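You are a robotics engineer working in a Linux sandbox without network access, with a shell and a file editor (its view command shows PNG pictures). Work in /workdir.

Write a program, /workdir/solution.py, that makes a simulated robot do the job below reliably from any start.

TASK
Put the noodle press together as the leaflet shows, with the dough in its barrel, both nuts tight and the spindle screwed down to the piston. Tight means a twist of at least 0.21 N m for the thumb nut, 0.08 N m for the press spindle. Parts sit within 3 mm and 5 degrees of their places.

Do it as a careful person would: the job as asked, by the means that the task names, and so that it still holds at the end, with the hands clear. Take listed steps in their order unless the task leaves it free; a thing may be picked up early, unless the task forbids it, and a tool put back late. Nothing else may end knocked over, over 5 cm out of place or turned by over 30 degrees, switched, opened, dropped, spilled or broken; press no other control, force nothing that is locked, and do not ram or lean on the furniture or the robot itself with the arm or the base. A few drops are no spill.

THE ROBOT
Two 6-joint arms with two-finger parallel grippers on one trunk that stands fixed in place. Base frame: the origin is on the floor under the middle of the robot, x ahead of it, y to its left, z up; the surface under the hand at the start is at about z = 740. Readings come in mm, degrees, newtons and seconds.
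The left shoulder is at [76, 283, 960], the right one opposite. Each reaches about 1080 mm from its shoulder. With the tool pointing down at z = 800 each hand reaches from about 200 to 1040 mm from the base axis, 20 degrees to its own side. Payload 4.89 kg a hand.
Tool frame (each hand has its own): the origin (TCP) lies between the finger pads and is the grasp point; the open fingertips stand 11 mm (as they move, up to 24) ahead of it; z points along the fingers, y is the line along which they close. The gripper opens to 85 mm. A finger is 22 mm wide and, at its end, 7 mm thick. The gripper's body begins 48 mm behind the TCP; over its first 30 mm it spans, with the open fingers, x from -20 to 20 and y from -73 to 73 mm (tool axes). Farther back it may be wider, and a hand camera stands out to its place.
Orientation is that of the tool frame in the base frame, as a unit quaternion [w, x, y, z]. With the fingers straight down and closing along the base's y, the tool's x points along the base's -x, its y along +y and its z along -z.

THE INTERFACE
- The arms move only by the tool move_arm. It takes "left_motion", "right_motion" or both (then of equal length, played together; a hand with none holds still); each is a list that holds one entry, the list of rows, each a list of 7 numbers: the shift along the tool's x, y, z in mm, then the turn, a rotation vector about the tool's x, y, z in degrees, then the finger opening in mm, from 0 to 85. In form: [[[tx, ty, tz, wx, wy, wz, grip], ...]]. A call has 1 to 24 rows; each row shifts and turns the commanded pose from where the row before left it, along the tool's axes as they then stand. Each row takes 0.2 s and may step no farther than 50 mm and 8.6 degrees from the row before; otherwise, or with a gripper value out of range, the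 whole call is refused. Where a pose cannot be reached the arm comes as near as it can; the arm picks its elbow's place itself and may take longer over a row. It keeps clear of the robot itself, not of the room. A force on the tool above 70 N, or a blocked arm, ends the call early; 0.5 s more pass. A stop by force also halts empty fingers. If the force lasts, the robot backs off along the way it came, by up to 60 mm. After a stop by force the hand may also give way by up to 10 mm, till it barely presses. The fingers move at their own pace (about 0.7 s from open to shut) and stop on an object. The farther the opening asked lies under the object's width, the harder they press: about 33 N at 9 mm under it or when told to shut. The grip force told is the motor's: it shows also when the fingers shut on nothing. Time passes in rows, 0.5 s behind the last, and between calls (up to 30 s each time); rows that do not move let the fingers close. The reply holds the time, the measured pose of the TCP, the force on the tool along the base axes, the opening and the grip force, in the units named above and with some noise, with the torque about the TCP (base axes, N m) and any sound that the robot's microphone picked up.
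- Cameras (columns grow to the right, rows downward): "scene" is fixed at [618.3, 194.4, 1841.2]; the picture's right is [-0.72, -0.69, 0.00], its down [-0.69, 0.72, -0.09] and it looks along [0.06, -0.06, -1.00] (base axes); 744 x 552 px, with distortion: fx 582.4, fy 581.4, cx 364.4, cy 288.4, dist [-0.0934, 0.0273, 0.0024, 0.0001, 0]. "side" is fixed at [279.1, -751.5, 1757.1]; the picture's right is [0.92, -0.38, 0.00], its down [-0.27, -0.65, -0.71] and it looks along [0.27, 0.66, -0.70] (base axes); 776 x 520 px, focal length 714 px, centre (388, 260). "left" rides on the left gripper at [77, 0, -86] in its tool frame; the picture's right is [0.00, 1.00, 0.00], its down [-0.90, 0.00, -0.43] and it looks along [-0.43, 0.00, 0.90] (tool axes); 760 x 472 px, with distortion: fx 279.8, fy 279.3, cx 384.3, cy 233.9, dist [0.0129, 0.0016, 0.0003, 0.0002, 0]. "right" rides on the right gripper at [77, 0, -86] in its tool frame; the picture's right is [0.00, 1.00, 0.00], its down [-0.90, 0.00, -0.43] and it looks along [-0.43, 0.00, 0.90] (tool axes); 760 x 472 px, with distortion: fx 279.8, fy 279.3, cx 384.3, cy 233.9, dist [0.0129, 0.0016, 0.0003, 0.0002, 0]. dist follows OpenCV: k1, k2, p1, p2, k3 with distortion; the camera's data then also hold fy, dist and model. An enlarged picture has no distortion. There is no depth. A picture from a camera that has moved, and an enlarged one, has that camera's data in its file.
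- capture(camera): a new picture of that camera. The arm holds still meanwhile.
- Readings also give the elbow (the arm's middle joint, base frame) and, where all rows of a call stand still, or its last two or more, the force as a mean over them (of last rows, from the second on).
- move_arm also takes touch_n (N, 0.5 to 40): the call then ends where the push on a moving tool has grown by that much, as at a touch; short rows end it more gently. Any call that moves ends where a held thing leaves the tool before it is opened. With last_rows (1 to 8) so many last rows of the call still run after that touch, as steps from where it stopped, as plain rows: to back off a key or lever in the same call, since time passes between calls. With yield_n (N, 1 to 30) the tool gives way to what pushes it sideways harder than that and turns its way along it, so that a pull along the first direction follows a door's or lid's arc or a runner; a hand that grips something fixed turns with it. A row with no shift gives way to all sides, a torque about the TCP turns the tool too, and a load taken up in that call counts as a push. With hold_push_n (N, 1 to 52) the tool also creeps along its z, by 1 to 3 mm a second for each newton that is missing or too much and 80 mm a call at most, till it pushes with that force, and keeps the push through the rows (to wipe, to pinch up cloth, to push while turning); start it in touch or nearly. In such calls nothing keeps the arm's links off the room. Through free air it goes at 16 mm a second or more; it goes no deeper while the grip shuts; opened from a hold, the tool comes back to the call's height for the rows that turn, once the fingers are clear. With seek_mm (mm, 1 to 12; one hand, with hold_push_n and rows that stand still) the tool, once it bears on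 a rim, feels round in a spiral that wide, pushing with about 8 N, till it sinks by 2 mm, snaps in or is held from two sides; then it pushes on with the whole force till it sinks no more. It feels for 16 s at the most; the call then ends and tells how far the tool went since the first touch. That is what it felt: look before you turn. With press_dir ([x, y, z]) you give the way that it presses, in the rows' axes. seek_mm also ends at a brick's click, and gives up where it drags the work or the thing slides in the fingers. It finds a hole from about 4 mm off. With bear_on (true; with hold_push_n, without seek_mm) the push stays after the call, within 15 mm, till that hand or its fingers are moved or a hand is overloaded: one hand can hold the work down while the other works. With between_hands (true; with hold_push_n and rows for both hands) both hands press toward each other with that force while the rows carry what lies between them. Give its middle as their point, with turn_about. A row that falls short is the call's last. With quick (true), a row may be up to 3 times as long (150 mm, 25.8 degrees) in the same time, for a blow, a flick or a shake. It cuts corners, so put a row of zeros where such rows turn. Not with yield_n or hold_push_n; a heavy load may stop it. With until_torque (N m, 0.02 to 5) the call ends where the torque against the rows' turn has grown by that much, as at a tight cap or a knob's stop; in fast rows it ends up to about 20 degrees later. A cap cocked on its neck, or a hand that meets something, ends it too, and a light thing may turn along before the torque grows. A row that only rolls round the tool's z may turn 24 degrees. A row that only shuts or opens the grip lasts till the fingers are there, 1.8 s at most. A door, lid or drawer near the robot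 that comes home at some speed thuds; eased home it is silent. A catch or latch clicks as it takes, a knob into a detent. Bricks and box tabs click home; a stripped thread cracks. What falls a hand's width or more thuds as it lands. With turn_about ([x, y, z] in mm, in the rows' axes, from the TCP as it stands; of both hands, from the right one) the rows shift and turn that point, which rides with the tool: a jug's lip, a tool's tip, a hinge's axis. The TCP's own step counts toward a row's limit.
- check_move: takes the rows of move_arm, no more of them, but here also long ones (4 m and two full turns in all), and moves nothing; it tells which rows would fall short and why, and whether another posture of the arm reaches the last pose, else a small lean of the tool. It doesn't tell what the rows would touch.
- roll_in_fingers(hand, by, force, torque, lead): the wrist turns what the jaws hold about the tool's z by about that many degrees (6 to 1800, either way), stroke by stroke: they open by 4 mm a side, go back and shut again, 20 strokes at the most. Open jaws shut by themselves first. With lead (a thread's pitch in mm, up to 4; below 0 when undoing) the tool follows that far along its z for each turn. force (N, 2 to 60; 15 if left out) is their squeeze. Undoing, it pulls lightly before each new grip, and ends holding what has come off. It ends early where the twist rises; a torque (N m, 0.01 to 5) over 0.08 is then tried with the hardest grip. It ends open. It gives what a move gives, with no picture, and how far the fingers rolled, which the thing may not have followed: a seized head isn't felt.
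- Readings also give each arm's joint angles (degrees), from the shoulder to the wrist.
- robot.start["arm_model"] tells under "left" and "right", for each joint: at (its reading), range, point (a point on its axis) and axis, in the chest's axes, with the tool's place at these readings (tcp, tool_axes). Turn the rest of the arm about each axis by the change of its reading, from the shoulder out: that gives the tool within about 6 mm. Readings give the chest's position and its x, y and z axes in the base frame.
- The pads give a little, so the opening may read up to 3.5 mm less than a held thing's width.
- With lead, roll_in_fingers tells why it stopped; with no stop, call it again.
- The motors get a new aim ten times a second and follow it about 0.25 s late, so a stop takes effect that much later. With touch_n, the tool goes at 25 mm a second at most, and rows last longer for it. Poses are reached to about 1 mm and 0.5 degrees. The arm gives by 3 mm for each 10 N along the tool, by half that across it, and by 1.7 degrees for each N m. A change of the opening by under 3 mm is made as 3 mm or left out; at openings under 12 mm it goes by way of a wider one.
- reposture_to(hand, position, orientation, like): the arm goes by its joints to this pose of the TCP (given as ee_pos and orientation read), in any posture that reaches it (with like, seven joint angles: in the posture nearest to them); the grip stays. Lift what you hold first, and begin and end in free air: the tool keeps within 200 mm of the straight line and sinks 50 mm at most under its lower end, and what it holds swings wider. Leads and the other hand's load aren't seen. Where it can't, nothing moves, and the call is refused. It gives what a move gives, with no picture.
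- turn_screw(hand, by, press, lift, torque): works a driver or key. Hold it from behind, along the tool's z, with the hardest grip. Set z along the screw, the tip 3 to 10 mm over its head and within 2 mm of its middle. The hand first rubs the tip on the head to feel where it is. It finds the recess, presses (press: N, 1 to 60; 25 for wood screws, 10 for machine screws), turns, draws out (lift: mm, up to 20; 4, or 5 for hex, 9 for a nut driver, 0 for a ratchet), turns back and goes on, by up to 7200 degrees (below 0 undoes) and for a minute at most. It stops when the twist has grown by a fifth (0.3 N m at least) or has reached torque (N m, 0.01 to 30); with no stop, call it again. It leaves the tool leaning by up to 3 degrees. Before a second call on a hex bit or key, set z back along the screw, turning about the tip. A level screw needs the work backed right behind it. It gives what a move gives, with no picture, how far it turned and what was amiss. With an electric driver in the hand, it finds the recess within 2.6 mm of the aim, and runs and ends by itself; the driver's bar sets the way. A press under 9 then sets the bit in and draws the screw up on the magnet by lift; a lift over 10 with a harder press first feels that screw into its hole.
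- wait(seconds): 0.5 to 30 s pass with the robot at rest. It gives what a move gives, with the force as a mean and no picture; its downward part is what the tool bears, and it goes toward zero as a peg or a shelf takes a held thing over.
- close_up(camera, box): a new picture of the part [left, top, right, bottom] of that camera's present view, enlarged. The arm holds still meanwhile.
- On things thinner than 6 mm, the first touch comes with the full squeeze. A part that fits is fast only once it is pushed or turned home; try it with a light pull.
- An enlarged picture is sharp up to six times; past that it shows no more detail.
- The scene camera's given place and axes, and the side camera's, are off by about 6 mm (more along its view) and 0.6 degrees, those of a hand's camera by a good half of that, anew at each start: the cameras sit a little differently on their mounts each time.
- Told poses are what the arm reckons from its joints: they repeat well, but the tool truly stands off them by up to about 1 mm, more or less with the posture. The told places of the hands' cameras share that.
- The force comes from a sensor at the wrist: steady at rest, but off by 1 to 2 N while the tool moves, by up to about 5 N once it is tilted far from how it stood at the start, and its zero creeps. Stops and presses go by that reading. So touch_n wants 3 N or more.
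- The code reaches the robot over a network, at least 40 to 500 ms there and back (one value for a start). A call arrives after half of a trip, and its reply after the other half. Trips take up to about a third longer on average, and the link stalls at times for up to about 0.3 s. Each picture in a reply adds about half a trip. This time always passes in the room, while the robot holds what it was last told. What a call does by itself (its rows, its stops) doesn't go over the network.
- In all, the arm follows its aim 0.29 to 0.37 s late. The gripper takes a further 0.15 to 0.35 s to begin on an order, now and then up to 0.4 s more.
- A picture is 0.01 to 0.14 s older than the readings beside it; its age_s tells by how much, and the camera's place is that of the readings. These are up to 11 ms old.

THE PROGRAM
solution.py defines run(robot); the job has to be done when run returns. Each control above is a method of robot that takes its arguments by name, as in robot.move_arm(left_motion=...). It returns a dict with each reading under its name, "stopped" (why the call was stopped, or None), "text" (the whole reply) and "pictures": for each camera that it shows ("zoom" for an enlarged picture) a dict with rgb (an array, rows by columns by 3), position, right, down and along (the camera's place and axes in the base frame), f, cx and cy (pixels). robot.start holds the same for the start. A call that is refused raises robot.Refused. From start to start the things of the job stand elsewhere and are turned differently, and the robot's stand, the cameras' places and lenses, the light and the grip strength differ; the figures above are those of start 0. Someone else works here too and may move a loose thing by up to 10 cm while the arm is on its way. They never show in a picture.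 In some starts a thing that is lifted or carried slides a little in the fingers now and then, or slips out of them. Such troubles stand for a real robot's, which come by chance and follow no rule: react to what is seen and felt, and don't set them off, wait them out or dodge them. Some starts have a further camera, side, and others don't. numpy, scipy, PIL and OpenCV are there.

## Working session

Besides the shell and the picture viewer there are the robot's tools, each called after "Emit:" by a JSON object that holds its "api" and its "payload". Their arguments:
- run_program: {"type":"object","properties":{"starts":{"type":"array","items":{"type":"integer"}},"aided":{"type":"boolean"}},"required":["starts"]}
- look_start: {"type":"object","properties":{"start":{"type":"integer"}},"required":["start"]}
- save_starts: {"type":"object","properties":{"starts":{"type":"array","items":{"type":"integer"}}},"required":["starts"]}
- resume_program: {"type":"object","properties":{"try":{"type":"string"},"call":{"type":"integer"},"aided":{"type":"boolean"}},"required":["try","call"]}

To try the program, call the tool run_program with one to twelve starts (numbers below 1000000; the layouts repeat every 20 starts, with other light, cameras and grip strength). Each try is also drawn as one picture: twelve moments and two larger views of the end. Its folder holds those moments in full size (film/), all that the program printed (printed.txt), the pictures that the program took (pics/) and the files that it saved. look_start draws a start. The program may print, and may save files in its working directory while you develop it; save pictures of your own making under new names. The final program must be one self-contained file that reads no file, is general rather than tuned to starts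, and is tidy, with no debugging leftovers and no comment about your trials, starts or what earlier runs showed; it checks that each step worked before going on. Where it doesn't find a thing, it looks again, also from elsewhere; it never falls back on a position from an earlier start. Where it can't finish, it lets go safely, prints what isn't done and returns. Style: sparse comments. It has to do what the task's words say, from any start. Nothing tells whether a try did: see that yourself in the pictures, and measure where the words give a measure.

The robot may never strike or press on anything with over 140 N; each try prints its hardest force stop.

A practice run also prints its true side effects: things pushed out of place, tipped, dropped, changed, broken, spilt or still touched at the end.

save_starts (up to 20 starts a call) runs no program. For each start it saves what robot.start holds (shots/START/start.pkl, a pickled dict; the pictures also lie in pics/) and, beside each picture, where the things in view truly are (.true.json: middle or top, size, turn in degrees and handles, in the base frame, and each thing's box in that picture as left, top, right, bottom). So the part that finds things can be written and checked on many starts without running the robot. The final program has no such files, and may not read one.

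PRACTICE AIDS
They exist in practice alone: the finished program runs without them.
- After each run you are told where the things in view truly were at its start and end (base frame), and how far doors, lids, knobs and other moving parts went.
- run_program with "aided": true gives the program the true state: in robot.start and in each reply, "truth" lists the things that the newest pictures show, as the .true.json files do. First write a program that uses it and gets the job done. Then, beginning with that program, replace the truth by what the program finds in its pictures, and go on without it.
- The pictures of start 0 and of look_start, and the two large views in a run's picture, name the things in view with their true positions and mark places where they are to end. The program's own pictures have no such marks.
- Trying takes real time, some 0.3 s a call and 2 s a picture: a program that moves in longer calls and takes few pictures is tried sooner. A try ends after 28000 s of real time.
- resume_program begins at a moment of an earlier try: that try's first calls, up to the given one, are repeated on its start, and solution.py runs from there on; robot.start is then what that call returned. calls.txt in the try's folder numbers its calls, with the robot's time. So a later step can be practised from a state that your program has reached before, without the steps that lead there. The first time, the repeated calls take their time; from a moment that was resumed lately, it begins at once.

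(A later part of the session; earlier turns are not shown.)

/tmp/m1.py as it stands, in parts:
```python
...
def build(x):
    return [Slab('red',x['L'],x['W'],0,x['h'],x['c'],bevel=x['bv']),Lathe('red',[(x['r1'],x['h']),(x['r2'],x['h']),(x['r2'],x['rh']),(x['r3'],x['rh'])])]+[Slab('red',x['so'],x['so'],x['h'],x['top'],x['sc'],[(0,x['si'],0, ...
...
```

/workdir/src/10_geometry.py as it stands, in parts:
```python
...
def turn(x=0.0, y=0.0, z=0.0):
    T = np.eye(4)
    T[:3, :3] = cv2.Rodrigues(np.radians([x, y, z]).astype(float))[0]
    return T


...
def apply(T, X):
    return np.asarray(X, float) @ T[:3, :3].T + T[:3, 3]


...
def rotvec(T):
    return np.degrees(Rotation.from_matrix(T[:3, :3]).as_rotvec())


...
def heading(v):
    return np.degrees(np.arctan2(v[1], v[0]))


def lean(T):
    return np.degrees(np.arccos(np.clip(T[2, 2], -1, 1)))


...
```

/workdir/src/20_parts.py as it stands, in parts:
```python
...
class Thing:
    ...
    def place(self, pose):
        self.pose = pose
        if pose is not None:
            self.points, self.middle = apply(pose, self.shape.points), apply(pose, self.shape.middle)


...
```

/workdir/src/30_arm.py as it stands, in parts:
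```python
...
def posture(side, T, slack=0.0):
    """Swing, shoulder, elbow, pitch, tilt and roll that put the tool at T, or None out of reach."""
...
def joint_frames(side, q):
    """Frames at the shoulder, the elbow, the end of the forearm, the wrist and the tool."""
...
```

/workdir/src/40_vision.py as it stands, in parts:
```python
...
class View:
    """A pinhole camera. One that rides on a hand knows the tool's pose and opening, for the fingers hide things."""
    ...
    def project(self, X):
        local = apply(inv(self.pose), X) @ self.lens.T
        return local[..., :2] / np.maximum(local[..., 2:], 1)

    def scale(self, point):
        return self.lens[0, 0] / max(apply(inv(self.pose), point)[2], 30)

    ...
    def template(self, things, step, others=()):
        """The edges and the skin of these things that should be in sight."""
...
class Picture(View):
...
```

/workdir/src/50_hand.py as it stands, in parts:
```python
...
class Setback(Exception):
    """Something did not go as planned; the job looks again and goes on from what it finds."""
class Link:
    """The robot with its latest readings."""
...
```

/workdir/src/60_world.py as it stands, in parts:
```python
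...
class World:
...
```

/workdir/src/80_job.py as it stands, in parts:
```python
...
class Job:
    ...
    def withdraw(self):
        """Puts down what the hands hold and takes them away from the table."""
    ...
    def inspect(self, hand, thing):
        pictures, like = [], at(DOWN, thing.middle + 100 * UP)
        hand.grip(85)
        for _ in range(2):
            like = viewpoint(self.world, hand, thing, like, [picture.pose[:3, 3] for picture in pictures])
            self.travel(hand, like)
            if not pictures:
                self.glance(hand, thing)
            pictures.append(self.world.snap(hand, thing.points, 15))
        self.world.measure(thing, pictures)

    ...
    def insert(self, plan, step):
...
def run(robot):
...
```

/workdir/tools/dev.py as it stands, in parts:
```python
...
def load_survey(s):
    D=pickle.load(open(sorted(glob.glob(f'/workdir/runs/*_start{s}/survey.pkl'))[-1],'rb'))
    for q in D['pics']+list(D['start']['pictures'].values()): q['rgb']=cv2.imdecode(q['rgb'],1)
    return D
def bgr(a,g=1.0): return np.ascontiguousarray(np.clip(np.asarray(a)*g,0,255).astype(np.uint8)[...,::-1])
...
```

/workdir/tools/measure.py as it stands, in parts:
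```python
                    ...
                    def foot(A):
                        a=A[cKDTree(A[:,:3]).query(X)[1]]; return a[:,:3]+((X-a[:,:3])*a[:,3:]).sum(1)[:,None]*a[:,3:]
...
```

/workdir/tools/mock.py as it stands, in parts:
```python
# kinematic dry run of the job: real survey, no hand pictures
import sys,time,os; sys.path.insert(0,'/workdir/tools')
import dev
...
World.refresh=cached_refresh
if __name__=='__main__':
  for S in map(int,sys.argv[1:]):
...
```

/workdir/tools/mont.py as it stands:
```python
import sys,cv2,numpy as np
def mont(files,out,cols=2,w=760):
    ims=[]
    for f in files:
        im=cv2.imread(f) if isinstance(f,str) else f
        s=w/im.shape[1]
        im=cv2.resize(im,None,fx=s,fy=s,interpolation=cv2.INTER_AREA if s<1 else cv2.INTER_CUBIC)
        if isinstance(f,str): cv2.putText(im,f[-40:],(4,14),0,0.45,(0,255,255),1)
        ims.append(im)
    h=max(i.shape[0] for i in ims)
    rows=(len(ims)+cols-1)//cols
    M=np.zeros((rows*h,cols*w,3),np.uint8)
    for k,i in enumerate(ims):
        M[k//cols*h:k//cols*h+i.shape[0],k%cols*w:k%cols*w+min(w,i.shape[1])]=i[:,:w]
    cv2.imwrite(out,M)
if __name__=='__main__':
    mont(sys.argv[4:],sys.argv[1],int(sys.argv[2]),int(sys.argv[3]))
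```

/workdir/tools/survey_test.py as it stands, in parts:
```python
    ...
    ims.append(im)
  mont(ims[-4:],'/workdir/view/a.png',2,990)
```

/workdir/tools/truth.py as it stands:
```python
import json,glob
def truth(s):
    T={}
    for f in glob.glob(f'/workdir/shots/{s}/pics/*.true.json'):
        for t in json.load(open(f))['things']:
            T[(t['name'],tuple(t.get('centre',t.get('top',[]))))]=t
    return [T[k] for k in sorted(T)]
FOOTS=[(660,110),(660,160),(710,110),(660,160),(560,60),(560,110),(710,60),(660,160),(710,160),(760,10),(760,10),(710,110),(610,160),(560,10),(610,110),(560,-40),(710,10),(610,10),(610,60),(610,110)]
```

```bash
cd /workdir && export OMP_NUM_THREADS=1 OPENBLAS_NUM_THREADS=1
(python3 tools/mock.py 20 21 22 23 24 25 26 27 28 29 > /tmp/o1 2>&1 &) ; (python3 tools/mock.py 30 31 32 33 34 35 36 37 39 > /tmp/o2 2>&1 &)
cat > exp/probe.py <<'E'


# ---- development probe (not part of the final program)
import pickle as _pk, time as _tm, os as _os, sys as _sys, traceback as _tb
np.set_printoptions(precision=1, suppress=True, linewidth=200)
_S = {"t": 0, "n": 0, "pic": 0, "fit": 0, "truth": {}, "job": None}
_os.makedirs("dev", exist_ok=True)
def _log(*a):
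    with open("log.txt", "a") as f: print(f"[{_S['n']} t{_S['t']:.0f}]", *a, file=f)
def _dump(name, o):
    with open(name, "ab") as f: _pk.dump(o, f)
_call = Link.call
def _c(self, control, **k):
    _S["n"] += 1
    r = _call(self, control, **k)
    _S["t"] = r.get("t", _S["t"])
    if r.get("truth"):
        _S["truth"] = r["truth"]
    if control == "move_arm":
        a = "left" if "left_motion" in k else "right"
        g = {x: v for x, v in k.items() if "motion" not in x}
        fr = [f.name for f in _tb.extract_stack()[:-1] if f.name not in ("<genexpr>", "run", "follow", "g")][-3:]
        _log("   mv", a[0], ">".join(fr), len(k[a + "_motion"][0]), g or "", r[a + "_ee_pos"], "F", r[a + "_wrist_force"], "Mz", r[a + "_moment"][2], "w", r[a + "_grip_width"], r[a + "_gripper_force"], ("STOP " + r["stopped"][:110]) if r["stopped"] else "")
        odd = [l for l in r["text"].split("\n") if not l.startswith(("left_", "right_", "chest", "t:", "stopped in", "left joints allow", "right joints allow")) and l.strip()]
        if odd: _log("   txt", " | ".join(odd)[:300])
    return r
Link.call = _c
def _pid(p):
    if not hasattr(p, "id"):
        p.id = _S["pic"] = _S["pic"] + 1
        _dump("pictures.pkl", (p.id, cv2.imencode(".jpg", p.rgb[..., ::-1], [cv2.IMWRITE_JPEG_QUALITY, 97, cv2.IMWRITE_JPEG_SAMPLING_FACTOR, cv2.IMWRITE_JPEG_SAMPLING_FACTOR_444])[1], _S["truth"]))
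    return dict(id=p.id, pose=p.pose, lens=p.lens, gripper=p.gripper, tone=p.table_tone)
_NAMES = {"bar": "bridge bar", "plate": "cradle plate", "column": "column", "foot": "press foot", "dough": "dough roll"}
def _err(kind, pose):
    m = apply(pose, SHAPES[kind].middle)
    e = [m - t["centre"] for t in _S["truth"] if "centre" in t and (t["name"] == _NAMES[kind] if kind in _NAMES else kind in t["name"])]
    return f"err {min(e, key=norm)}" if e else ""
_fit = fit
def fit(things, pictures, leeway, others=(), axes=np.eye(4), finest=0.25):
    t0 = _tm.process_time()
    r = _fit(things, pictures, leeway, others, axes, finest)
    names = [f.name for f in _tb.extract_stack()[:-1] if f.name not in ("g", "<listcomp>", "<genexpr>")]
    if "sightings" in names and finest == 1.0: return r
    _S["fit"] += 1
    who = ">".join(names[-2:])
    _dump("fits.pkl", dict(n=_S["fit"], who=who, things=[(t.kind, t.pose) for t in things], pictures=[_pid(p) for p in pictures], leeway=leeway, others=[(t.kind, t.pose) for t in others], axes=axes, finest=finest, result=tuple(r)))
    d = r.pose @ inv(things[0].pose)
    _log("  fit" if not (names[-1] == "refit" and finest > .5) and "sightings" not in names else "   rough", _S["fit"], who, things[0].kind, f"{r.score:.2f}/{r.worst:.2f}", "d", apply(d, things[0].middle) - things[0].middle, "at", r.pose[:3, 3], f"lean {lean(r.pose):.1f}", _err(things[0].kind, r.pose), f"{_tm.process_time() - t0:.1f}s")
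    return r
def _wrap(cls, name, before=None, after=None):
    f = getattr(cls, name)
    def g(*a, **k):
        if before: before(*a, **k)
        r = f(*a, **k)
        if after: after(r, *a, **k)
        return r
    setattr(cls, name, g)
def _state(j, tag):
    w = j.world
    _dump("states.pkl", dict(tag=tag, n=_S["n"], things=[(t.kind, t.pose, t.step and tuple(t.step)) for t in w.things], corners=w.corners, spots=None if w.spots is None else w.spots.astype(np.float16), clutter=w.clutter.astype(np.float16), walls=w.walls,
          hands=[dict(side=h.side, pose=h.pose, opening=h.opening, mount=h.mount, load=h.load and (w.things.index(h.load.thing), h.load.grip, h.load.width)) for h in j.hands]))
_wrap(Job, "__init__", after=lambda r, j, robot: _S.update(job=j))
_wrap(Job, "advance", lambda j, step, whim: _log("STEP", step.kind, step.along, "try", whim))
_wrap(Job, "pick", lambda j, p, t: _log(" PICK", t.kind, p.hand.side, f"cost {p.cost:.1f} tilt {180 - lean(p.tool):.0f}/{180 - lean(p.goal @ p.grip):.0f} width {p.width} open {p.opening}/{p.release} final {p.final}"))
_wrap(Job, "calibrate", after=lambda r, j: _log(" CAL", j.world.foot.pose[:3, 3], heading(j.world.foot.pose[:, 0]).round(2), [((inv(MOUNT) @ h.mount)[:3, 3], rotvec(inv(MOUNT) @ h.mount) * 10, h.bias) for h in j.hands]))
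_wrap(World, "overhead", after=lambda r, w: _log(" OVERHEAD", _pid(r)["id"]))
def _sb(self, *a):
    Exception.__init__(self, *a); _log("SETBACK", *a)
    if _S["job"]: _state(_S["job"], a[0])
Setback.__init__ = _sb
E
sed -i '/_os.makedirs/d' exp/probe.py
cat > tools/build.sh <<'E'
#!/bin/bash
# tools/build.sh [final | extra files...]
cd /workdir
if [ "$1" = final ]; then cat src/*.py > solution.py; else cat src/*.py exp/probe.py "$@" > solution.py; fi
python3 -c "import solution" && rm -rf __pycache__ && wc -l solution.py
E
chmod +x tools/build.sh
cat > tools/replay.py <<'E'
# python3 tools/replay.py RUN [cols w] FIT... -> overlays of logged fits (green result, magenta start) in view/a.png
import sys; sys.path.insert(0,'/workdir/tools')
from dev import *
def loadall(f):
    out=[]
    with open(f,'rb') as h:
        try:
            while 1: out.append(pickle.load(h))
        except (EOFError,pickle.UnpicklingError): return out
class Run:
    def __init__(s,name):
        s.dir=sorted(glob.glob(f'/workdir/runs/*_start{name}'))[-1] if str(name).isdigit() else '/workdir/runs/'+name
        P=loadall(s.dir+'/pictures.pkl'); s.jpg={p[0]:p[1] for p in P}; s.truth={p[0]:p[2] for p in P}; s.fits={f['n']:f for f in loadall(s.dir+'/fits.pkl')}
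    def picture(s,d):
        p=Picture(np.ascontiguousarray(cv2.imdecode(s.jpg[d['id']],1)[...,::-1]),d['pose'],d['lens'],d['gripper']); p.table_tone=d['tone']; return p
    def args(s,n):
        f=s.fits[n]; return [Thing(*t) for t in f['things']],[s.picture(d) for d in f['pictures']],f['leeway'],[Thing(*t) for t in f['others']],f['axes'],f['finest']
    def state(s,k):
        d=loadall(s.dir+'/states.pkl')[k]; hands=[]
        w=World(None,hands)
        for t,(kind,pose,step) in zip(w.things,d['things']): t.place(pose); t.step=step and Step(*step)
        w.corners,w.spots,w.clutter,w.walls=d['corners'],d['spots'].astype(float),d['clutter'].astype(float),d['walls']
        for h in d['hands']:
            o=types.SimpleNamespace(**h); o.load=h['load'] and Load(w.things[h['load'][0]],*h['load'][1:]); o.span=o.load.width if o.load else o.opening
            o.view=lambda tool,o=o: View(tool@o.mount,np.array([[280,0,380],[0,280,236],[0,0,1.]]),(760,472),(tool,o.span)); hands.append(o)
        return w,d['tag']
def draw(p,things,others,pose,g=1.25,start=True):
    im=cv2.resize(bgr(p.rgb,g),None,fx=2,fy=2,interpolation=cv2.INTER_CUBIC); M=pose@inv(things[0].pose)
    for T,c in [(np.eye(4),(255,0,255))]*start+[(M,(0,255,0))]:
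        E=p.template([Thing(t.kind,T@t.pose) for t in things],2,others)[0]
        for u in p.project(E[:,:3]): cv2.circle(im,tuple(np.round(u*2+.5).astype(int)),1 if p.scale(things[0].middle)<2.5 else 2,c,-1)
    if p.scale(things[0].middle)*things[0].shape.radius*5<p.size[1]:
        c=p.project(apply(M,things[0].middle))*2; h=int(p.scale(things[0].middle)*(things[0].shape.radius*2+60)*2)
        im=cv2.getRectSubPix(im,(int(h*1.61),h),tuple(map(float,np.clip(c,0,p.size*2-1))))
    return im
if __name__=='__main__':
    R=Run(sys.argv[1]); ims=[]
    for n in sys.argv[4:]:
        n,*k=map(int,n.split('.')); th,ps,_,ot,_,_=R.args(n)
        for p in [ps[i] for i in k] or ps:
            im=draw(p,th,ot,R.fits[n]['result'][1]); im=cv2.resize(im,(1000,1000*im.shape[0]//im.shape[1]),interpolation=cv2.INTER_AREA); cv2.putText(im,f"{n} {th[0].kind} {R.fits[n]['result'][0]:.2f}",(5,28),0,1,(0,255,255),2); ims.append(im)
    mont(ims,'/workdir/view/a.png',int(sys.argv[2]),int(sys.argv[3]))
E
tools/build.sh; sleep 500; cat /tmp/o1 /tmp/o2
```

```text
1680 solution.py
The noodle press is put together.
20 cpu 76 sim 935 calls 427 pics 127 dish:l7 t22/22, column:l4, column:l4, plate:l7, die:r7, barrel:r3, dough:r5, piston:r5, tube:r5, tube:r7 t15/15, bar:l6, nut:r5, nut:r5, spindle:l8 t20/70
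The noodle press is put together.
21 cpu 73 sim 946 calls 429 pics 127 dish:l6 t22/22, column:l4, column:l4, plate:l7, die:l6, barrel:r5, dough:r5, piston:r4, tube:r6, tube:r7 t15/15, bar:l4, nut:r6 t15/15, nut:r5, spindle:l9 t20/70
The noodle press is put together.
22 cpu 75 sim 948 calls 428 pics 127 dish:r6 t22/22, column:l4, column:l4, plate:l7, die:r7, barrel:l3, dough:r4, piston:r5, tube:r5, tube:r6 t15/15, bar:l9, nut:r8 t15/15, nut:r5, spindle:l6 t20/70
The noodle press is put together.
23 cpu 71 sim 955 calls 429 pics 127 dish:r7 t22/22, column:l4, column:l4, plate:l7, die:r8, barrel:r3, dough:r4, piston:l5, tube:r5, tube:r7 t15/15, bar:l4, nut:l6, nut:r6, spindle:l8 t0/90
The noodle press is put together.
24 cpu 72 sim 945 calls 429 pics 127 dish:r5 t22/22, column:l4, column:l4, plate:l6, die:r5, barrel:r3, dough:r4, piston:r4, tube:r5, tube:r5, bar:l3, nut:r6, nut:r4, spindle:l7 t20/70
The noodle press is put together.
25 cpu 84 sim 943 calls 429 pics 127 dish:l5 t22/22, column:l3, column:l3, plate:l6, die:r5, barrel:r4, dough:r4, piston:r3, tube:r5, tube:r5, bar:l3, nut:r7, nut:r6, spindle:l6 t20/70
spindle: no grip on it is free
spindle: no grip on it is free
spindle: no grip on it is free
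spindle: no grip on it is free
spindle: no grip on it is free
spindle: no grip on it is free
spindle: no grip on it is free
spindle: no grip on it is free
Not done: spindle
30 cpu 85 sim 972 calls 403 pics 148 dish:r6 t22/22, column:l5, column:l5, plate:l7, die:r6, barrel:r5, dough:r5, piston:r4, tube:r6, tube:r6 t45/45, bar:l6, nut:r7 t15/15, nut:r6
The noodle press is put together.
31 cpu 75 sim 960 calls 430 pics 127 dish:l6 t22/22, column:l4, column:l4, plate:l7, die:r6, barrel:l5, dough:r4, piston:r4, tube:r6, tube:r7 t15/15, bar:l4, nut:r8 t15/15, nut:r5, spindle:l10 t0/90
The noodle press is put together.
32 cpu 76 sim 940 calls 429 pics 127 dish:r6 t22/22, column:l4, column:l4, plate:l7, die:l6, barrel:l3, dough:r4, piston:r5, tube:r5, tube:r5 t15/15, bar:l17 narrow, nut:r6 t15/15, nut:r5, spindle:l7 t20/70
spindle: no grip on it is free
spindle: no grip on it is free
spindle: no grip on it is free
spindle: no grip on it is free
spindle: no grip on it is free
spindle: no grip on it is free
spindle: no grip on it is free
spindle: no grip on it is free
Not done: spindle
33 cpu 83 sim 949 calls 403 pics 148 dish:r5 t22/22, column:l4, column:l4, plate:l7, die:r5, barrel:r4, dough:r4, piston:r4, tube:r4, tube:r6, bar:l5, nut:r4, nut:r4
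The noodle press is put together.
34 cpu 74 sim 941 calls 428 pics 127 dish:l5 t22/22, column:l4, column:l4, plate:l6, die:l7, barrel:r4, dough:r4, piston:r3, tube:r5, tube:r5, bar:l3, nut:r6, nut:r5, spindle:l8 t20/70
The noodle press is put together.
35 cpu 81 sim 925 calls 426 pics 127 dish:r5 t22/22, column:l4, column:l4, plate:l7, die:l6, barrel:r4, dough:r4, piston:r3, tube:r5, tube:r5, bar:l5, nut:r5, nut:r4, spindle:l7 t20/70
```

Emit:
{"api": "run_program", "payload": {"starts": [24,38,31,25], "aided": true}}

```text
start 24: the program ran to its end; ended at 249 s after 167 calls; force stops 0; side effects: none; picture: runs/014_start24/film.png
truly, at the start (base frame, mm): steel dish middle [380.0, -340.0, 755.0], turned -6.0 degrees; column middle [668.0, 443.0, 847.0], turned -104.0 degrees; spacer tube middle [646.0, -209.0, 787.0], turned -101.0 degrees; column middle [655.0, 390.0, 847.0], turned -104.0 degrees; spacer tube middle [691.0, -316.0, 787.0], turned -50.0 degrees; cradle plate middle [423.0, 260.0, 760.0], turned -60.0 degrees; bridge bar middle [504.0, 306.0, 767.0], turned -60.0 degrees; brass die middle [373.0, -39.0, 750.0], turned 26.0 degrees; barrel middle [513.0, -142.0, 771.0], turned -52.0 degrees; dough roll middle [530.0, -333.0, 769.0], turned -94.0 degrees; piston middle [535.0, -224.0, 758.0], turned 5.0 degrees; thumb nut middle [660.0, -42.0, 748.0], turned -45.0 degrees; thumb nut middle [436.0, -242.0, 748.0], turned 103.0 degrees; press spindle middle [699.0, 179.0, 754.0], turned 89.0 degrees; saucer middle [530.0, -333.0, 746.0], turned -94.0 degrees; plate rest middle [460.0, 281.0, 748.0], turned -60.0 degrees
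truly, at the end (base frame, mm): steel dish middle [380.0, -340.0, 755.0], turned -6.0 degrees; column middle [668.0, 443.0, 847.0], turned -104.0 degrees; spacer tube middle [646.0, -209.0, 787.0], turned -101.0 degrees; column middle [655.0, 390.0, 847.0], turned -104.0 degrees; spacer tube middle [691.0, -316.0, 787.0], turned -50.0 degrees; cradle plate middle [423.0, 260.0, 760.0], turned -60.0 degrees; bridge bar middle [504.0, 306.0, 767.0], turned -60.0 degrees; brass die middle [373.0, -39.0, 750.0], turned 26.0 degrees; barrel middle [513.0, -142.0, 771.0], turned -52.0 degrees; dough roll middle [530.0, -333.0, 769.0], turned -94.0 degrees; piston middle [535.0, -224.0, 758.0], turned 5.0 degrees; thumb nut middle [660.0, -42.0, 748.0], turned -45.0 degrees; thumb nut middle [436.0, -242.0, 748.0], turned 103.0 degrees; press spindle middle [699.0, 179.0, 754.0], turned 89.0 degrees; plate rest middle [460.0, 281.0, 748.0], turned -60.0 degrees; saucer middle [530.0, -333.0, 746.0], turned -94.0 degrees
dish: the left hand did not get through
dish: the left hand did not get through
dish: the left hand did not get through
dish: the left hand did not get through
dish: the left hand did not get through
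dish: the left hand did not get through
dish: the left hand did not get through
dish: the left hand did not get through
Not done: dish, column, column, plate, die, barrel, dough, piston, tube, tube, bar, nut, nut, spindle

start 38: the program ran to its end; ended at 290 s after 159 calls; force stops 0; side effects: none; picture: runs/014_start38/film.png
truly, at the start (base frame, mm): steel dish middle [447.0, 65.0, 755.0], turned -9.0 degrees; column middle [721.0, 401.0, 847.0], turned -78.0 degrees; spacer tube middle [629.0, -185.0, 787.0], turned -78.0 degrees; column middle [732.0, 347.0, 847.0], turned -78.0 degrees; spacer tube middle [662.0, -258.0, 787.0], turned -85.0 degrees; cradle plate middle [489.0, 318.0, 760.0], turned -103.0 degrees; bridge bar middle [579.0, 297.0, 767.0], turned -103.0 degrees; brass die middle [739.0, 118.0, 750.0], turned -6.0 degrees; barrel middle [736.0, 14.0, 771.0], turned 68.0 degrees; dough roll middle [488.0, -229.0, 769.0], turned -97.0 degrees; piston middle [428.0, -24.0, 758.0], turned 5.0 degrees; thumb nut middle [576.0, -290.0, 748.0], turned 176.0 degrees; thumb nut middle [425.0, -388.0, 748.0], turned -35.0 degrees; press spindle middle [721.0, 476.0, 754.0], turned -172.0 degrees; saucer middle [488.0, -229.0, 746.0], turned -97.0 degrees; column holder middle [735.0, 332.0, 759.0], turned -78.0 degrees
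truly, at the end (base frame, mm): steel dish middle [447.0, 65.0, 755.0], turned -9.0 degrees; column middle [721.0, 401.0, 847.0], turned -78.0 degrees; spacer tube middle [629.0, -185.0, 787.0], turned -78.0 degrees; column middle [732.0, 347.0, 847.0], turned -78.0 degrees; spacer tube middle [662.0, -258.0, 787.0], turned -85.0 degrees; cradle plate middle [489.0, 318.0, 760.0], turned -103.0 degrees; bridge bar middle [579.0, 297.0, 767.0], turned -103.0 degrees; brass die middle [739.0, 118.0, 750.0], turned -6.0 degrees; barrel middle [736.0, 14.0, 771.0], turned 68.0 degrees; dough roll middle [488.0, -229.0, 769.0], turned -97.0 degrees; piston middle [428.0, -24.0, 758.0], turned 5.0 degrees; thumb nut middle [576.0, -290.0, 748.0], turned 176.0 degrees; thumb nut middle [425.0, -388.0, 748.0], turned -35.0 degrees; press spindle middle [721.0, 476.0, 754.0], turned -172.0 degrees; saucer middle [488.0, -229.0, 746.0], turned -97.0 degrees; plate rest middle [531.0, 309.0, 748.0], turned -103.0 degrees
dish: the left hand did not get through
dish: the left hand did not get through
dish: the left hand did not get through
dish: the left hand did not get through
dish: the left hand did not get through
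dish: the left hand did not get through
dish: the left hand did not get through
dish: the left hand did not get through
Not done: dish, column, column, plate, die, barrel, dough, piston, tube, tube, bar, nut, nut, spindle

start 31: the program ran to its end; ended at 240 s after 167 calls; force stops 0; side effects: none; picture: runs/014_start31/film.png
truly, at the start (base frame, mm): steel dish middle [551.0, 138.0, 755.0], turned 65.0 degrees; column middle [813.0, 486.0, 847.0], turned -105.0 degrees; spacer tube middle [861.0, -203.0, 787.0], turned -109.0 degrees; column middle [798.0, 433.0, 847.0], turned -105.0 degrees; spacer tube middle [855.0, -126.0, 787.0], turned -68.0 degrees; cradle plate middle [516.0, 301.0, 760.0], turned -91.0 degrees; bridge bar middle [609.0, 299.0, 767.0], turned -91.0 degrees; brass die middle [541.0, -356.0, 750.0], turned 103.0 degrees; barrel middle [837.0, 127.0, 771.0], turned 156.0 degrees; dough roll middle [622.0, -198.0, 769.0], turned -72.0 degrees; piston middle [732.0, -208.0, 758.0], turned -49.0 degrees; thumb nut middle [812.0, -39.0, 748.0], turned 63.0 degrees; thumb nut middle [719.0, -320.0, 748.0], turned 33.0 degrees; press spindle middle [835.0, 301.0, 754.0], turned 51.0 degrees; saucer middle [622.0, -198.0, 746.0], turned -72.0 degrees; plate rest middle [559.0, 300.0, 748.0], turned -91.0 degrees
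truly, at the end (base frame, mm): steel dish middle [551.0, 138.0, 755.0], turned 65.0 degrees; column middle [813.0, 486.0, 847.0], turned -105.0 degrees; spacer tube middle [861.0, -203.0, 787.0], turned -109.0 degrees; column middle [798.0, 433.0, 847.0], turned -105.0 degrees; spacer tube middle [855.0, -126.0, 787.0], turned -68.0 degrees; cradle plate middle [516.0, 301.0, 760.0], turned -91.0 degrees; bridge bar middle [609.0, 299.0, 767.0], turned -91.0 degrees; brass die middle [541.0, -356.0, 750.0], turned 103.0 degrees; barrel middle [837.0, 127.0, 771.0], turned 156.0 degrees; dough roll middle [622.0, -198.0, 769.0], turned -72.0 degrees; piston middle [732.0, -208.0, 758.0], turned -49.0 degrees; thumb nut middle [812.0, -39.0, 748.0], turned 63.0 degrees; thumb nut middle [719.0, -320.0, 748.0], turned 33.0 degrees; press spindle middle [835.0, 301.0, 754.0], turned 51.0 degrees
dish: the left hand did not get through
dish: the left hand did not get through
dish: the left hand did not get through
dish: the left hand did not get through
dish: the left hand did not get through
dish: the left hand did not get through
dish: the left hand did not get through
dish: the left hand did not get through
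Not done: dish, column, column, plate, die, barrel, dough, piston, tube, tube, bar, nut, nut, spindle

start 25: the program ran to its end; ended at 277 s after 159 calls; force stops 0; side effects: none; picture: runs/014_start25/film.png
truly, at the start (base frame, mm): steel dish middle [412.0, 69.0, 755.0], turned -6.0 degrees; column middle [602.0, 472.0, 847.0], turned -87.0 degrees; spacer tube middle [694.0, -190.0, 787.0], turned -72.0 degrees; column middle [605.0, 417.0, 847.0], turned -87.0 degrees; spacer tube middle [761.0, -257.0, 787.0], turned -70.0 degrees; cradle plate middle [410.0, 341.0, 760.0], turned -75.0 degrees; bridge bar middle [500.0, 365.0, 767.0], turned -75.0 degrees; brass die middle [381.0, -76.0, 750.0], turned -66.0 degrees; barrel middle [666.0, -134.0, 771.0], turned -95.0 degrees; dough roll middle [492.0, -235.0, 769.0], turned -94.0 degrees; piston middle [398.0, -200.0, 758.0], turned -89.0 degrees; thumb nut middle [578.0, -30.0, 748.0], turned -104.0 degrees; thumb nut middle [775.0, -154.0, 748.0], turned 47.0 degrees; press spindle middle [681.0, 174.0, 754.0], turned 145.0 degrees; saucer middle [492.0, -235.0, 746.0], turned -94.0 degrees; plate rest middle [452.0, 352.0, 748.0], turned -75.0 degrees
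truly, at the end (base frame, mm): steel dish middle [412.0, 69.0, 755.0], turned -6.0 degrees; column middle [602.0, 472.0, 847.0], turned -87.0 degrees; spacer tube middle [694.0, -190.0, 787.0], turned -72.0 degrees; column middle [605.0, 417.0, 847.0], turned -87.0 degrees; spacer tube middle [761.0, -257.0, 787.0], turned -70.0 degrees; cradle plate middle [410.0, 341.0, 760.0], turned -75.0 degrees; bridge bar middle [500.0, 365.0, 767.0], turned -75.0 degrees; brass die middle [381.0, -76.0, 750.0], turned -66.0 degrees; barrel middle [666.0, -134.0, 771.0], turned -95.0 degrees; dough roll middle [492.0, -235.0, 769.0], turned -94.0 degrees; piston middle [398.0, -200.0, 758.0], turned -89.0 degrees; thumb nut middle [578.0, -30.0, 748.0], turned -104.0 degrees; thumb nut middle [775.0, -154.0, 748.0], turned 47.0 degrees; press spindle middle [681.0, 174.0, 754.0], turned 145.0 degrees; plate rest middle [452.0, 352.0, 748.0], turned -75.0 degrees; saucer middle [492.0, -235.0, 746.0], turned -94.0 degrees
dish: the left hand did not get through
dish: the left hand did not get through
dish: the left hand did not get through
dish: the left hand did not get through
dish: the left hand did not get through
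dish: the left hand did not get through
dish: the left hand did not get through
dish: the left hand did not get through
Not done: dish, column, column, plate, die, barrel, dough, piston, tube, tube, bar, nut, nut, spindle
```

```bash
cd /workdir; grep -v rough runs/014_start24/log.txt | head -32 | cut -c1-330; cat /tmp/o1 /tmp/o2 | grep -v "^The" | uniq | grep -v "^2[0-5]\|^3[0-5]"
```

```text
[4 t2]    mv r survey>withdraw>line 1  [635.9, -379.4, 1060.2] F [-0.2, 0.1, -0.7] Mz -0.01 w 85.2 0.0 
[5 t6]    mv r survey>withdraw>travel 13  [220.9, -301.5, 1059.3] F [0.0, 0.1, 0.0] Mz 0.0 w 85.2 0.1 
[6 t7]    mv l survey>withdraw>line 1  [547.1, 228.0, 1069.4] F [0.1, -0.2, 0.3] Mz 0.0 w 85.2 0.1 
[7 t10]    mv l survey>withdraw>travel 11  [219.3, 300.8, 1059.7] F [0.4, -0.4, 0.2] Mz -0.02 w 85.2 0.0 
[17 t10]  OVERHEAD 1
[17 t10]   fit 16 refresh>find column 0.02/0.02 d [1.4 0.8 0. ] at [633.3 325.6 748. ] lean 0.8 err [-20.3 -64.7   0. ] 0.0s
[17 t10]   fit 17 refresh>find column 0.02/0.02 d [-2.8  0.8 -0. ] at [642.7 377.3 748. ] lean 1.0 err [-11.4 -11.3  -0. ] 0.0s
[17 t10]   fit 18 refresh>find column 0.76/0.76 d [0.6 0.3 0. ] at [653.8 407.9 748. ] lean 0.4 err [-0.8 17.3  0. ] 0.0s
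[17 t10]   fit 19 refresh>find column 0.73/0.73 d [0.7 1.  0. ] at [667.2 462.1 748. ] lean 0.4 err [-0.5 18.4  0. ] 0.0s
[17 t10]   fit 20 refresh>find column 0.02/0.02 d [1.3 0.4 0. ] at [633.1 324.9 748. ] lean 0.8 err [-20.4 -65.1   0. ] 0.0s
[17 t10]   fit 21 refresh>find column 0.02/0.02 d [-2.9  0.9 -0. ] at [642.6 377.3 748. ] lean 1.0 err [-11.4 -11.2   0. ] 0.0s
[17 t10]   fit 22 refresh>find column 0.73/0.73 d [0.7 1.  0. ] at [667.2 462.1 748. ] lean 0.5 err [-0.5 18.4  0. ] 0.0s
[18 t34]    mv l survey>calibrate>travel 15  [547.1, 61.4, 902.3] F [-0.4, 0.1, -0.1] Mz 0.0 w 85.2 0.1 
[19 t34]   fit 39 calibrate>refit foot 0.83/0.83 d [ 0. -0. -0.] at [561.8  60.5 742. ] lean 0.3 err [1.8 0.4 2. ] 0.1s
[20 t40]    mv l survey>calibrate>travel 24  [547.9, 35.4, 881.9] F [-0.1, 0.1, -0.2] Mz 0.0 w 85.2 0.1 
[21 t42]    mv l survey>calibrate>travel 3  [547.7, 32.9, 880.0] F [0.1, 0.2, 0.3] Mz 0.0 w 85.2 0.1 
[22 t42]   fit 41 calibrate>refit foot 0.83/0.83 d [ 0.   0.1 -0. ] at [557.9  58.7 742.3] lean 0.3 err [-2.2 -1.3  2.3] 0.1s
[23 t46]    mv l survey>calibrate>travel 15  [427.2, 75.8, 883.9] F [-0.1, -0.3, -0.1] Mz 0.02 w 85.2 0.0 
[24 t46]   fit 43 calibrate>refit foot 0.88/0.88 d [-0.  -0.1  0.1] at [559.3  62.5 741.3] lean 0.3 err [-0.6  2.5  1.3] 0.1s
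[25 t50]    mv l survey>calibrate>travel 13  [354.0, 303.8, 1067.9] F [-0.6, 0.6, -0.2] Mz 0.03 w 85.2 0.1 
[25 t50]    txt left hand out of reach, approached as far as the arm can: row 12 (row 12: the arm would meet the robot's body; short by 10.0 mm and 3.0 degrees)
[26 t53]    mv l survey>withdraw>travel 11  [219.3, 301.2, 1059.8] F [0.1, 0.0, -0.1] Mz -0.02 w 85.2 0.1 
[27 t54]    mv r survey>withdraw>travel 3  [220.9, -301.1, 1058.9] F [-0.1, 0.6, 0.0] Mz -0.01 w 85.2 0.0 
[37 t54]  OVERHEAD 5
[37 t54]   fit 44 survey>refresh foot 0.78/0.78 d [ 0. -0.  0.] at [561.3  75.  740. ] lean 0.0  0.4s
[37 t54]   fit 45 survey>refresh holder 0.82/0.82 d [-0.  0.  0.] at [650.  392.5 740. ] lean 0.0  0.1s
[37 t54]   fit 46 survey>refresh rest 0.83/0.83 d [-0.2 -0.1 -0. ] at [458.8 296.6 740. ] lean 0.0 err [-1.2 15.6  0. ] 0.1s
[37 t54]   fit 47 survey>refresh saucer 0.72/0.72 d [-0.  0.  0.] at [ 533.4 -319.5  740. ] lean 0.0 err [ 3.4 13.5  0. ] 0.1s
[37 t54]   fit 48 survey>refresh plate 0.83/0.83 d [-0.  0.  0.] at [421.7 275.1 755.6] lean 0.0 err [-1.3 15.1 -0.4] 0.1s
[37 t54]   fit 49 survey>refresh bar 0.81/0.81 d [0. 0. 0.] at [502.7 322.  755.3] lean 0.0 err [-1.3 16.  -0.7] 0.1s
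[37 t54]   fit 50 survey>refresh dish 0.80/0.80 d [0. 0. 0.] at [ 383.6 -328.4  740. ] lean 0.0 err [ 3.6 11.6 -0.5] 0.1s
[37 t54]   fit 51 survey>refresh die 0.81/0.81 d [0. 0. 0.] at [374. -27. 740.] lean 0.0 err [ 1.  12.   0.5] 0.1s
bar: no grip on it is free
Not done: bar, nut, nut, spindle
26 cpu 77 sim 590 calls 236 pics 120 dish:r6 t22/22, column:l4, column:l4, plate:l7, die:l7, barrel:r4, dough:r5, piston:l4, tube:r6, tube:r6 t45/45
27 cpu 77 sim 955 calls 431 pics 127 dish:l5 t22/22, column:l4, column:l4, plate:l7, die:r6, barrel:r3, dough:r5, piston:r4, tube:r6, tube:r6 t15/15, bar:l4, nut:r7 t15/15, nut:r5, spindle:l9 t0/90
tube: the right hand cannot get a view of the tube
Not done: tube, tube, bar, nut, nut, spindle
28 cpu 110 sim 436 calls 181 pics 80 dish:l6 t22/22, column:l4, column:l4, plate:l7, die:r7, barrel:l5, dough:r6 t15/15, piston:l4
29 cpu 115 sim 1038 calls 460 pics 135 dish:r6 t22/22, column:l5, column:l5, plate:l8, die:r7 t15/15 RELAY, die:r6, barrel:l4, dough:r5, piston:r4, tube:r5, tube:r7 t45/45, bar:l13 t0/90, nut:r7 t15/15, nut:r5, spindle:l12 t20/20 RELAY, spindle:r6 t20/70
spindle: no grip on it is free
Not done: spindle
spindle: no grip on it is free
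Not done: spindle
36 cpu 79 sim 945 calls 425 pics 127 dish:r6 t22/22, column:l5, column:l5, plate:l7, die:r6, barrel:r3, dough:r5, piston:r4, tube:r5, tube:r5, bar:l5, nut:r7, nut:r7, spindle:l8 t0/90
bar: no grip on it is free
Not done: bar, nut, nut, spindle
37 cpu 136 sim 590 calls 239 pics 120 dish:r5 t22/22, column:l4, column:l4, plate:l7, die:r7, barrel:r3, dough:r4, piston:r4, tube:r5, tube:r5
39 cpu 99 sim 946 calls 430 pics 127 dish:l6 t22/22, column:l4, column:l4, plate:l7, die:r6, barrel:l4, dough:r4, piston:r4, tube:r6, tube:r5, bar:l5, nut:r5, nut:r4, spindle:l5 t20/70
```

```bash
cd /workdir && ls runs/014_start24/film; grep -h -B1 "txt" runs/014_start*/log.txt | cut -c1-250 | awk 'NR%24<3'; python3 - <<'E'
import sys,glob; sys.path.insert(0,'/workdir/tools')
from dev import *
f=sorted(glob.glob('/workdir/runs/014_start24/film/*'))
mont([cv2.imread(x) for x in (f[2],f[-2],f[-1])]+[cv2.imread(sorted(glob.glob('/workdir/runs/014_start24/pics/*scene.png'))[1])],'/workdir/view/a.png',2,760)
E
```

```text
00_0s.png
01_34s.png
02_53s.png
03_69s.png
04_83s.png
05_102s.png
06_118s.png
07_138s.png
08_166s.png
09_194s.png
10_221s.png
11_249s.png
[25 t50]    mv l survey>calibrate>travel 13  [354.0, 303.8, 1067.9] F [-0.6, 0.6, -0.2] Mz 0.03 w 85.2 0.1 
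[25 t50]    txt left hand out of reach, approached as far as the arm can: row 12 (row 12: the arm would meet the robot's body; short by 10.0 mm and 3.0 degrees)
--
[25 t62]    mv l survey>calibrate>travel 13  [357.9, 308.4, 1066.3] F [0.0, 0.1, 0.7] Mz -0.05 w 85.3 0.0 
[25 t62]    txt left hand out of reach, approached as far as the arm can: row 12 (row 12: the arm would meet the robot's body; short by 11.0 mm and 3.0 degrees)
--
[25 t54]    mv l survey>calibrate>travel 12  [380.0, 328.0, 1067.0] F [2.2, -0.1, 0.7] Mz -0.15 w 85.1 0.1 
[25 t54]    txt left hand out of reach, approached as far as the arm can: row 11 (row 11: the arm would meet the robot's body; short by 8.0 mm and 2.0 degrees)
--
[25 t61]    mv l survey>calibrate>travel 13  [360.9, 301.1, 1072.9] F [1.0, -1.0, 0.0] Mz -0.02 w 85.1 0.0 
[25 t61]    txt left hand out of reach, approached as far as the arm can: row 13 (row 13: the arm would meet the robot's body; short by 10.0 mm and 2.0 degrees)
```

View /workdir/view/a.png

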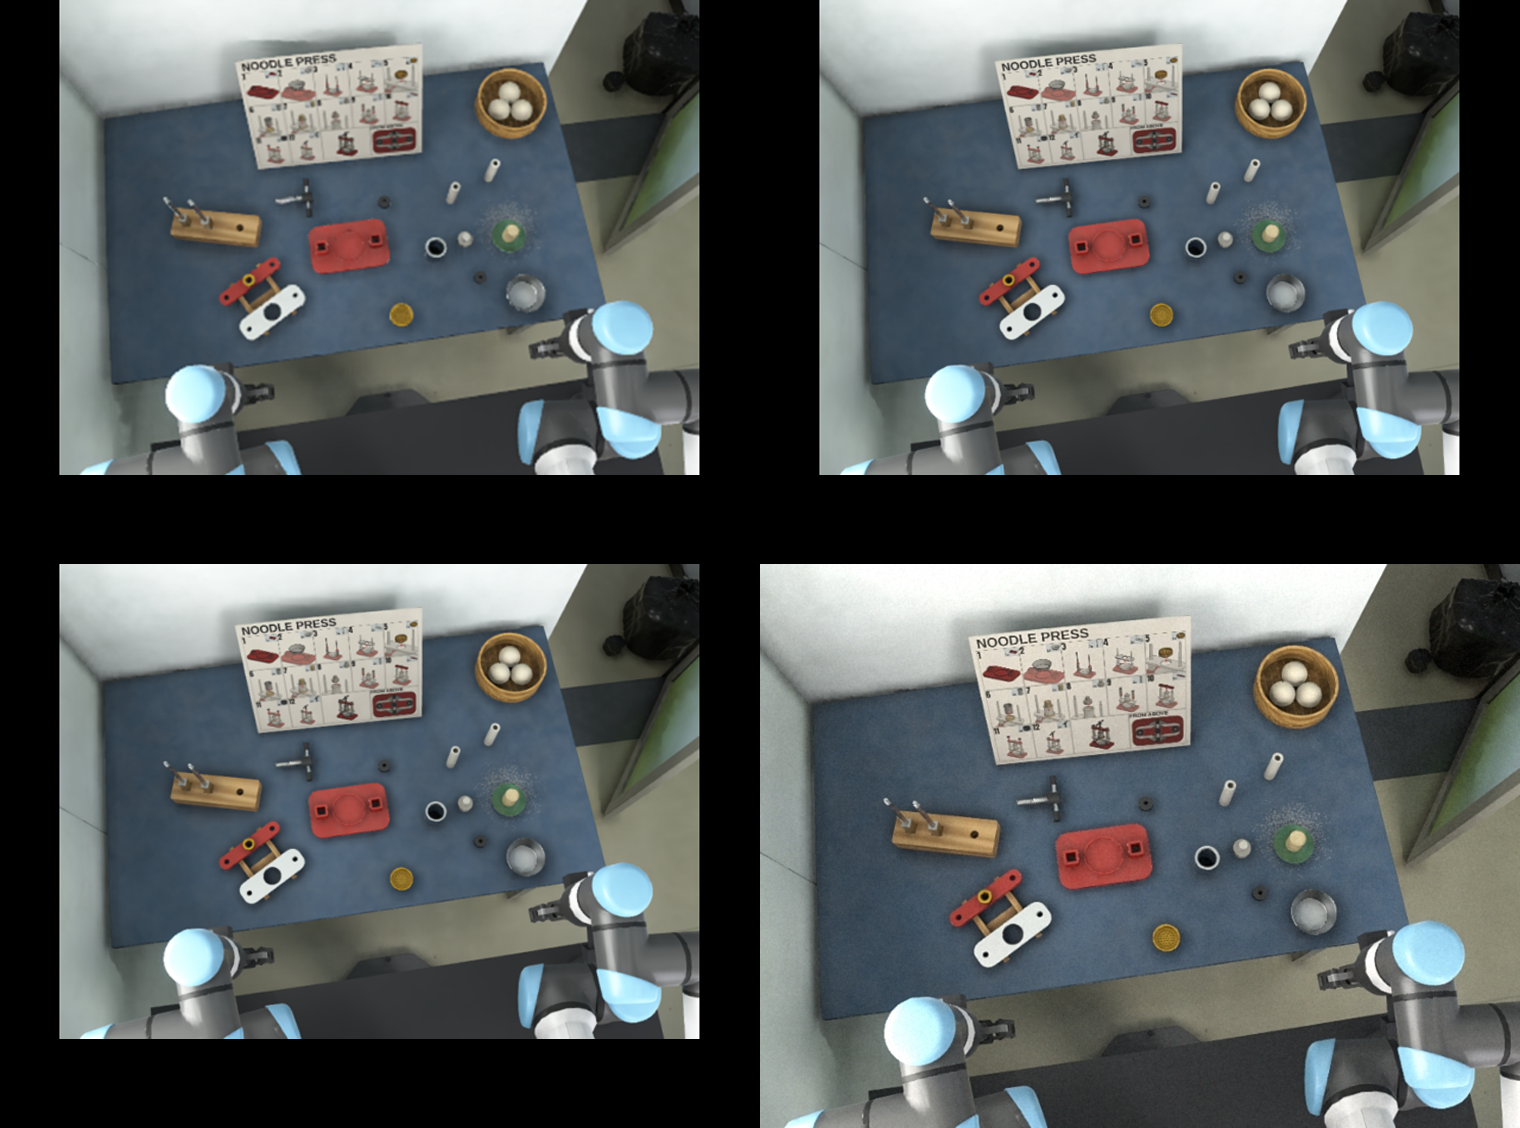

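```bash
cd /workdir && cat > /tmp/x.py <<'E'
def run(robot):
    job=Job(robot); job.withdraw(); out=[]; rng=np.random.default_rng(int(robot.start['left_ee_pos'][0]))
    while len(out)<700:
        h=job.hands[len(out)%2]
        p=rng.uniform([180,-350,780],[600 if len(out)%4<2 else 950,620,1200])*[1,-INWARD[h.side],1]
        T=at(turn(z=rng.uniform(0,360))@turn(y=rng.choice([0,20,40,55,70,90,110]))@turn(z=rng.uniform(0,360))@DOWN,p)
        q=posture(h.side,T,slack=8)
        if q is None: continue
        a=posture(h.side,h.pose); P=[joint_frames(h.side,a+(q-a)*k/8)[-1] for k in range(1,9)]
        rows=[[*map(float,(inv(A)@B)[:3,3]),*map(float,rotvec(inv(A)@B)),60.] for A,B in zip([h.pose]+P,P)]
        try: r=robot.check_move(**{h.side+'_motion':[rows]})
        except robot.Refused as e: r={'text':'REF '+str(e)}
        out.append((h.side,T,q,{k:v for k,v in r.items() if k!='pictures'}))
    _pk.dump(out,open('check.pkl','wb'))
E
tools/build.sh /tmp/x.py
```

```text
1694 solution.py
```

Emit:
{"api": "run_program", "payload": {"starts": [24,25], "aided": true}}

```text
start 24: the program ran to its end; ended at 97 s after 707 calls; force stops 0; side effects: none; picture: runs/015_start24/film.png
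truly, at the start (base frame, mm): steel dish middle [380.0, -340.0, 755.0], turned -6.0 degrees; column middle [668.0, 443.0, 847.0], turned -104.0 degrees; spacer tube middle [646.0, -209.0, 787.0], turned -101.0 degrees; column middle [655.0, 390.0, 847.0], turned -104.0 degrees; spacer tube middle [691.0, -316.0, 787.0], turned -50.0 degrees; cradle plate middle [423.0, 260.0, 760.0], turned -60.0 degrees; bridge bar middle [504.0, 306.0, 767.0], turned -60.0 degrees; brass die middle [373.0, -39.0, 750.0], turned 26.0 degrees; barrel middle [513.0, -142.0, 771.0], turned -52.0 degrees; dough roll middle [530.0, -333.0, 769.0], turned -94.0 degrees; piston middle [535.0, -224.0, 758.0], turned 5.0 degrees; thumb nut middle [660.0, -42.0, 748.0], turned -45.0 degrees; thumb nut middle [436.0, -242.0, 748.0], turned 103.0 degrees; press spindle middle [699.0, 179.0, 754.0], turned 89.0 degrees; saucer middle [530.0, -333.0, 746.0], turned -94.0 degrees; plate rest middle [460.0, 281.0, 748.0], turned -60.0 degrees
truly, at the end (base frame, mm): steel dish middle [380.0, -340.0, 755.0], turned -6.0 degrees; column middle [668.0, 443.0, 847.0], turned -104.0 degrees; spacer tube middle [646.0, -209.0, 787.0], turned -101.0 degrees; column middle [655.0, 390.0, 847.0], turned -104.0 degrees; spacer tube middle [691.0, -316.0, 787.0], turned -50.0 degrees; cradle plate middle [423.0, 260.0, 760.0], turned -60.0 degrees; bridge bar middle [504.0, 306.0, 767.0], turned -60.0 degrees; brass die middle [373.0, -39.0, 750.0], turned 26.0 degrees; barrel middle [513.0, -142.0, 771.0], turned -52.0 degrees; dough roll middle [530.0, -333.0, 769.0], turned -94.0 degrees; piston middle [535.0, -224.0, 758.0], turned 5.0 degrees; thumb nut middle [660.0, -42.0, 748.0], turned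 -45.0 degrees; thumb nut middle [436.0, -242.0, 748.0], turned 103.0 degrees; press spindle middle [699.0, 179.0, 754.0], turned 89.0 degrees; plate rest middle [460.0, 281.0, 748.0], turned -60.0 degrees; saucer middle [530.0, -333.0, 746.0], turned -94.0 degrees

start 25: the program ran to its end; ended at 188 s after 707 calls; force stops 0; side effects: none; picture: runs/015_start25/film.png
truly, at the start (base frame, mm): steel dish middle [412.0, 69.0, 755.0], turned -6.0 degrees; column middle [602.0, 472.0, 847.0], turned -87.0 degrees; spacer tube middle [694.0, -190.0, 787.0], turned -72.0 degrees; column middle [605.0, 417.0, 847.0], turned -87.0 degrees; spacer tube middle [761.0, -257.0, 787.0], turned -70.0 degrees; cradle plate middle [410.0, 341.0, 760.0], turned -75.0 degrees; bridge bar middle [500.0, 365.0, 767.0], turned -75.0 degrees; brass die middle [381.0, -76.0, 750.0], turned -66.0 degrees; barrel middle [666.0, -134.0, 771.0], turned -95.0 degrees; dough roll middle [492.0, -235.0, 769.0], turned -94.0 degrees; piston middle [398.0, -200.0, 758.0], turned -89.0 degrees; thumb nut middle [578.0, -30.0, 748.0], turned -104.0 degrees; thumb nut middle [775.0, -154.0, 748.0], turned 47.0 degrees; press spindle middle [681.0, 174.0, 754.0], turned 145.0 degrees; saucer middle [492.0, -235.0, 746.0], turned -94.0 degrees; plate rest middle [452.0, 352.0, 748.0], turned -75.0 degrees
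truly, at the end (base frame, mm): steel dish middle [412.0, 69.0, 755.0], turned -6.0 degrees; column middle [602.0, 472.0, 847.0], turned -87.0 degrees; spacer tube middle [694.0, -190.0, 787.0], turned -72.0 degrees; column middle [605.0, 417.0, 847.0], turned -87.0 degrees; spacer tube middle [761.0, -257.0, 787.0], turned -70.0 degrees; cradle plate middle [410.0, 341.0, 760.0], turned -75.0 degrees; bridge bar middle [500.0, 365.0, 767.0], turned -75.0 degrees; brass die middle [381.0, -76.0, 750.0], turned -66.0 degrees; barrel middle [666.0, -134.0, 771.0], turned -95.0 degrees; dough roll middle [492.0, -235.0, 769.0], turned -94.0 degrees; piston middle [398.0, -200.0, 758.0], turned -89.0 degrees; thumb nut middle [578.0, -30.0, 748.0], turned -104.0 degrees; thumb nut middle [775.0, -154.0, 748.0], turned 47.0 degrees; press spindle middle [681.0, 174.0, 754.0], turned 145.0 degrees; plate rest middle [452.0, 352.0, 748.0], turned -75.0 degrees; saucer middle [492.0, -235.0, 746.0], turned -94.0 degrees
```

```bash
cd /workdir && cat > /tmp/a.py <<'E'
import sys,re,collections; sys.path.insert(0,'/workdir/tools')
from dev import *
C=sum([pickle.load(open(f,'rb')) for f in glob.glob('/workdir/runs/015*/check.pkl')],[])
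print(C[0][3].keys())
for k,v in collections.Counter(re.sub(r'[-0-9., ]*[0-9]',' #',c[3]['text'])[:330] for c in C).most_common(8): print(v,k)
E
python3 /tmp/a.py
```

```text
dict_keys(['stopped', 'text', 'every row is in reach', 'truth'])
1266 every row is in reach
36 right hand would fall short: row # (row #: the arm would meet the robot's body; short by # mm and # degrees; no clear posture reaches the last pose from here; it does with the tool turned by [ #] degrees about the base axes)
30 left hand would fall short: row # (row #: the arm would meet the robot's body; short by # mm and # degrees; no clear posture reaches the last pose from here; it does with the tool turned by [ #] degrees about the base axes)
21 right hand would fall short: row # (row #: the arm would meet the other arm; short by # mm and # degrees; no clear posture reaches the last pose from here; it does with the tool turned by [ #] degrees about the base axes)
16 left hand would fall short: row # (row #: the arm would meet the other arm; short by # mm and # degrees; no clear posture reaches the last pose from here; it does with the tool turned by [ #] degrees about the base axes)
9 left hand would fall short: row # (row #: the arm would meet the robot's body; short by # mm and # degrees; another posture of the arm reaches the last pose)
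7 right hand would fall short: row # (row #: the arm would meet the robot's body; short by # mm and # degrees; another posture of the arm reaches the last pose)
6 right hand would fall short: row # (row #: the arm would meet the robot's body; short by # mm and # degrees; no clear posture reaches the last pose from here)
```

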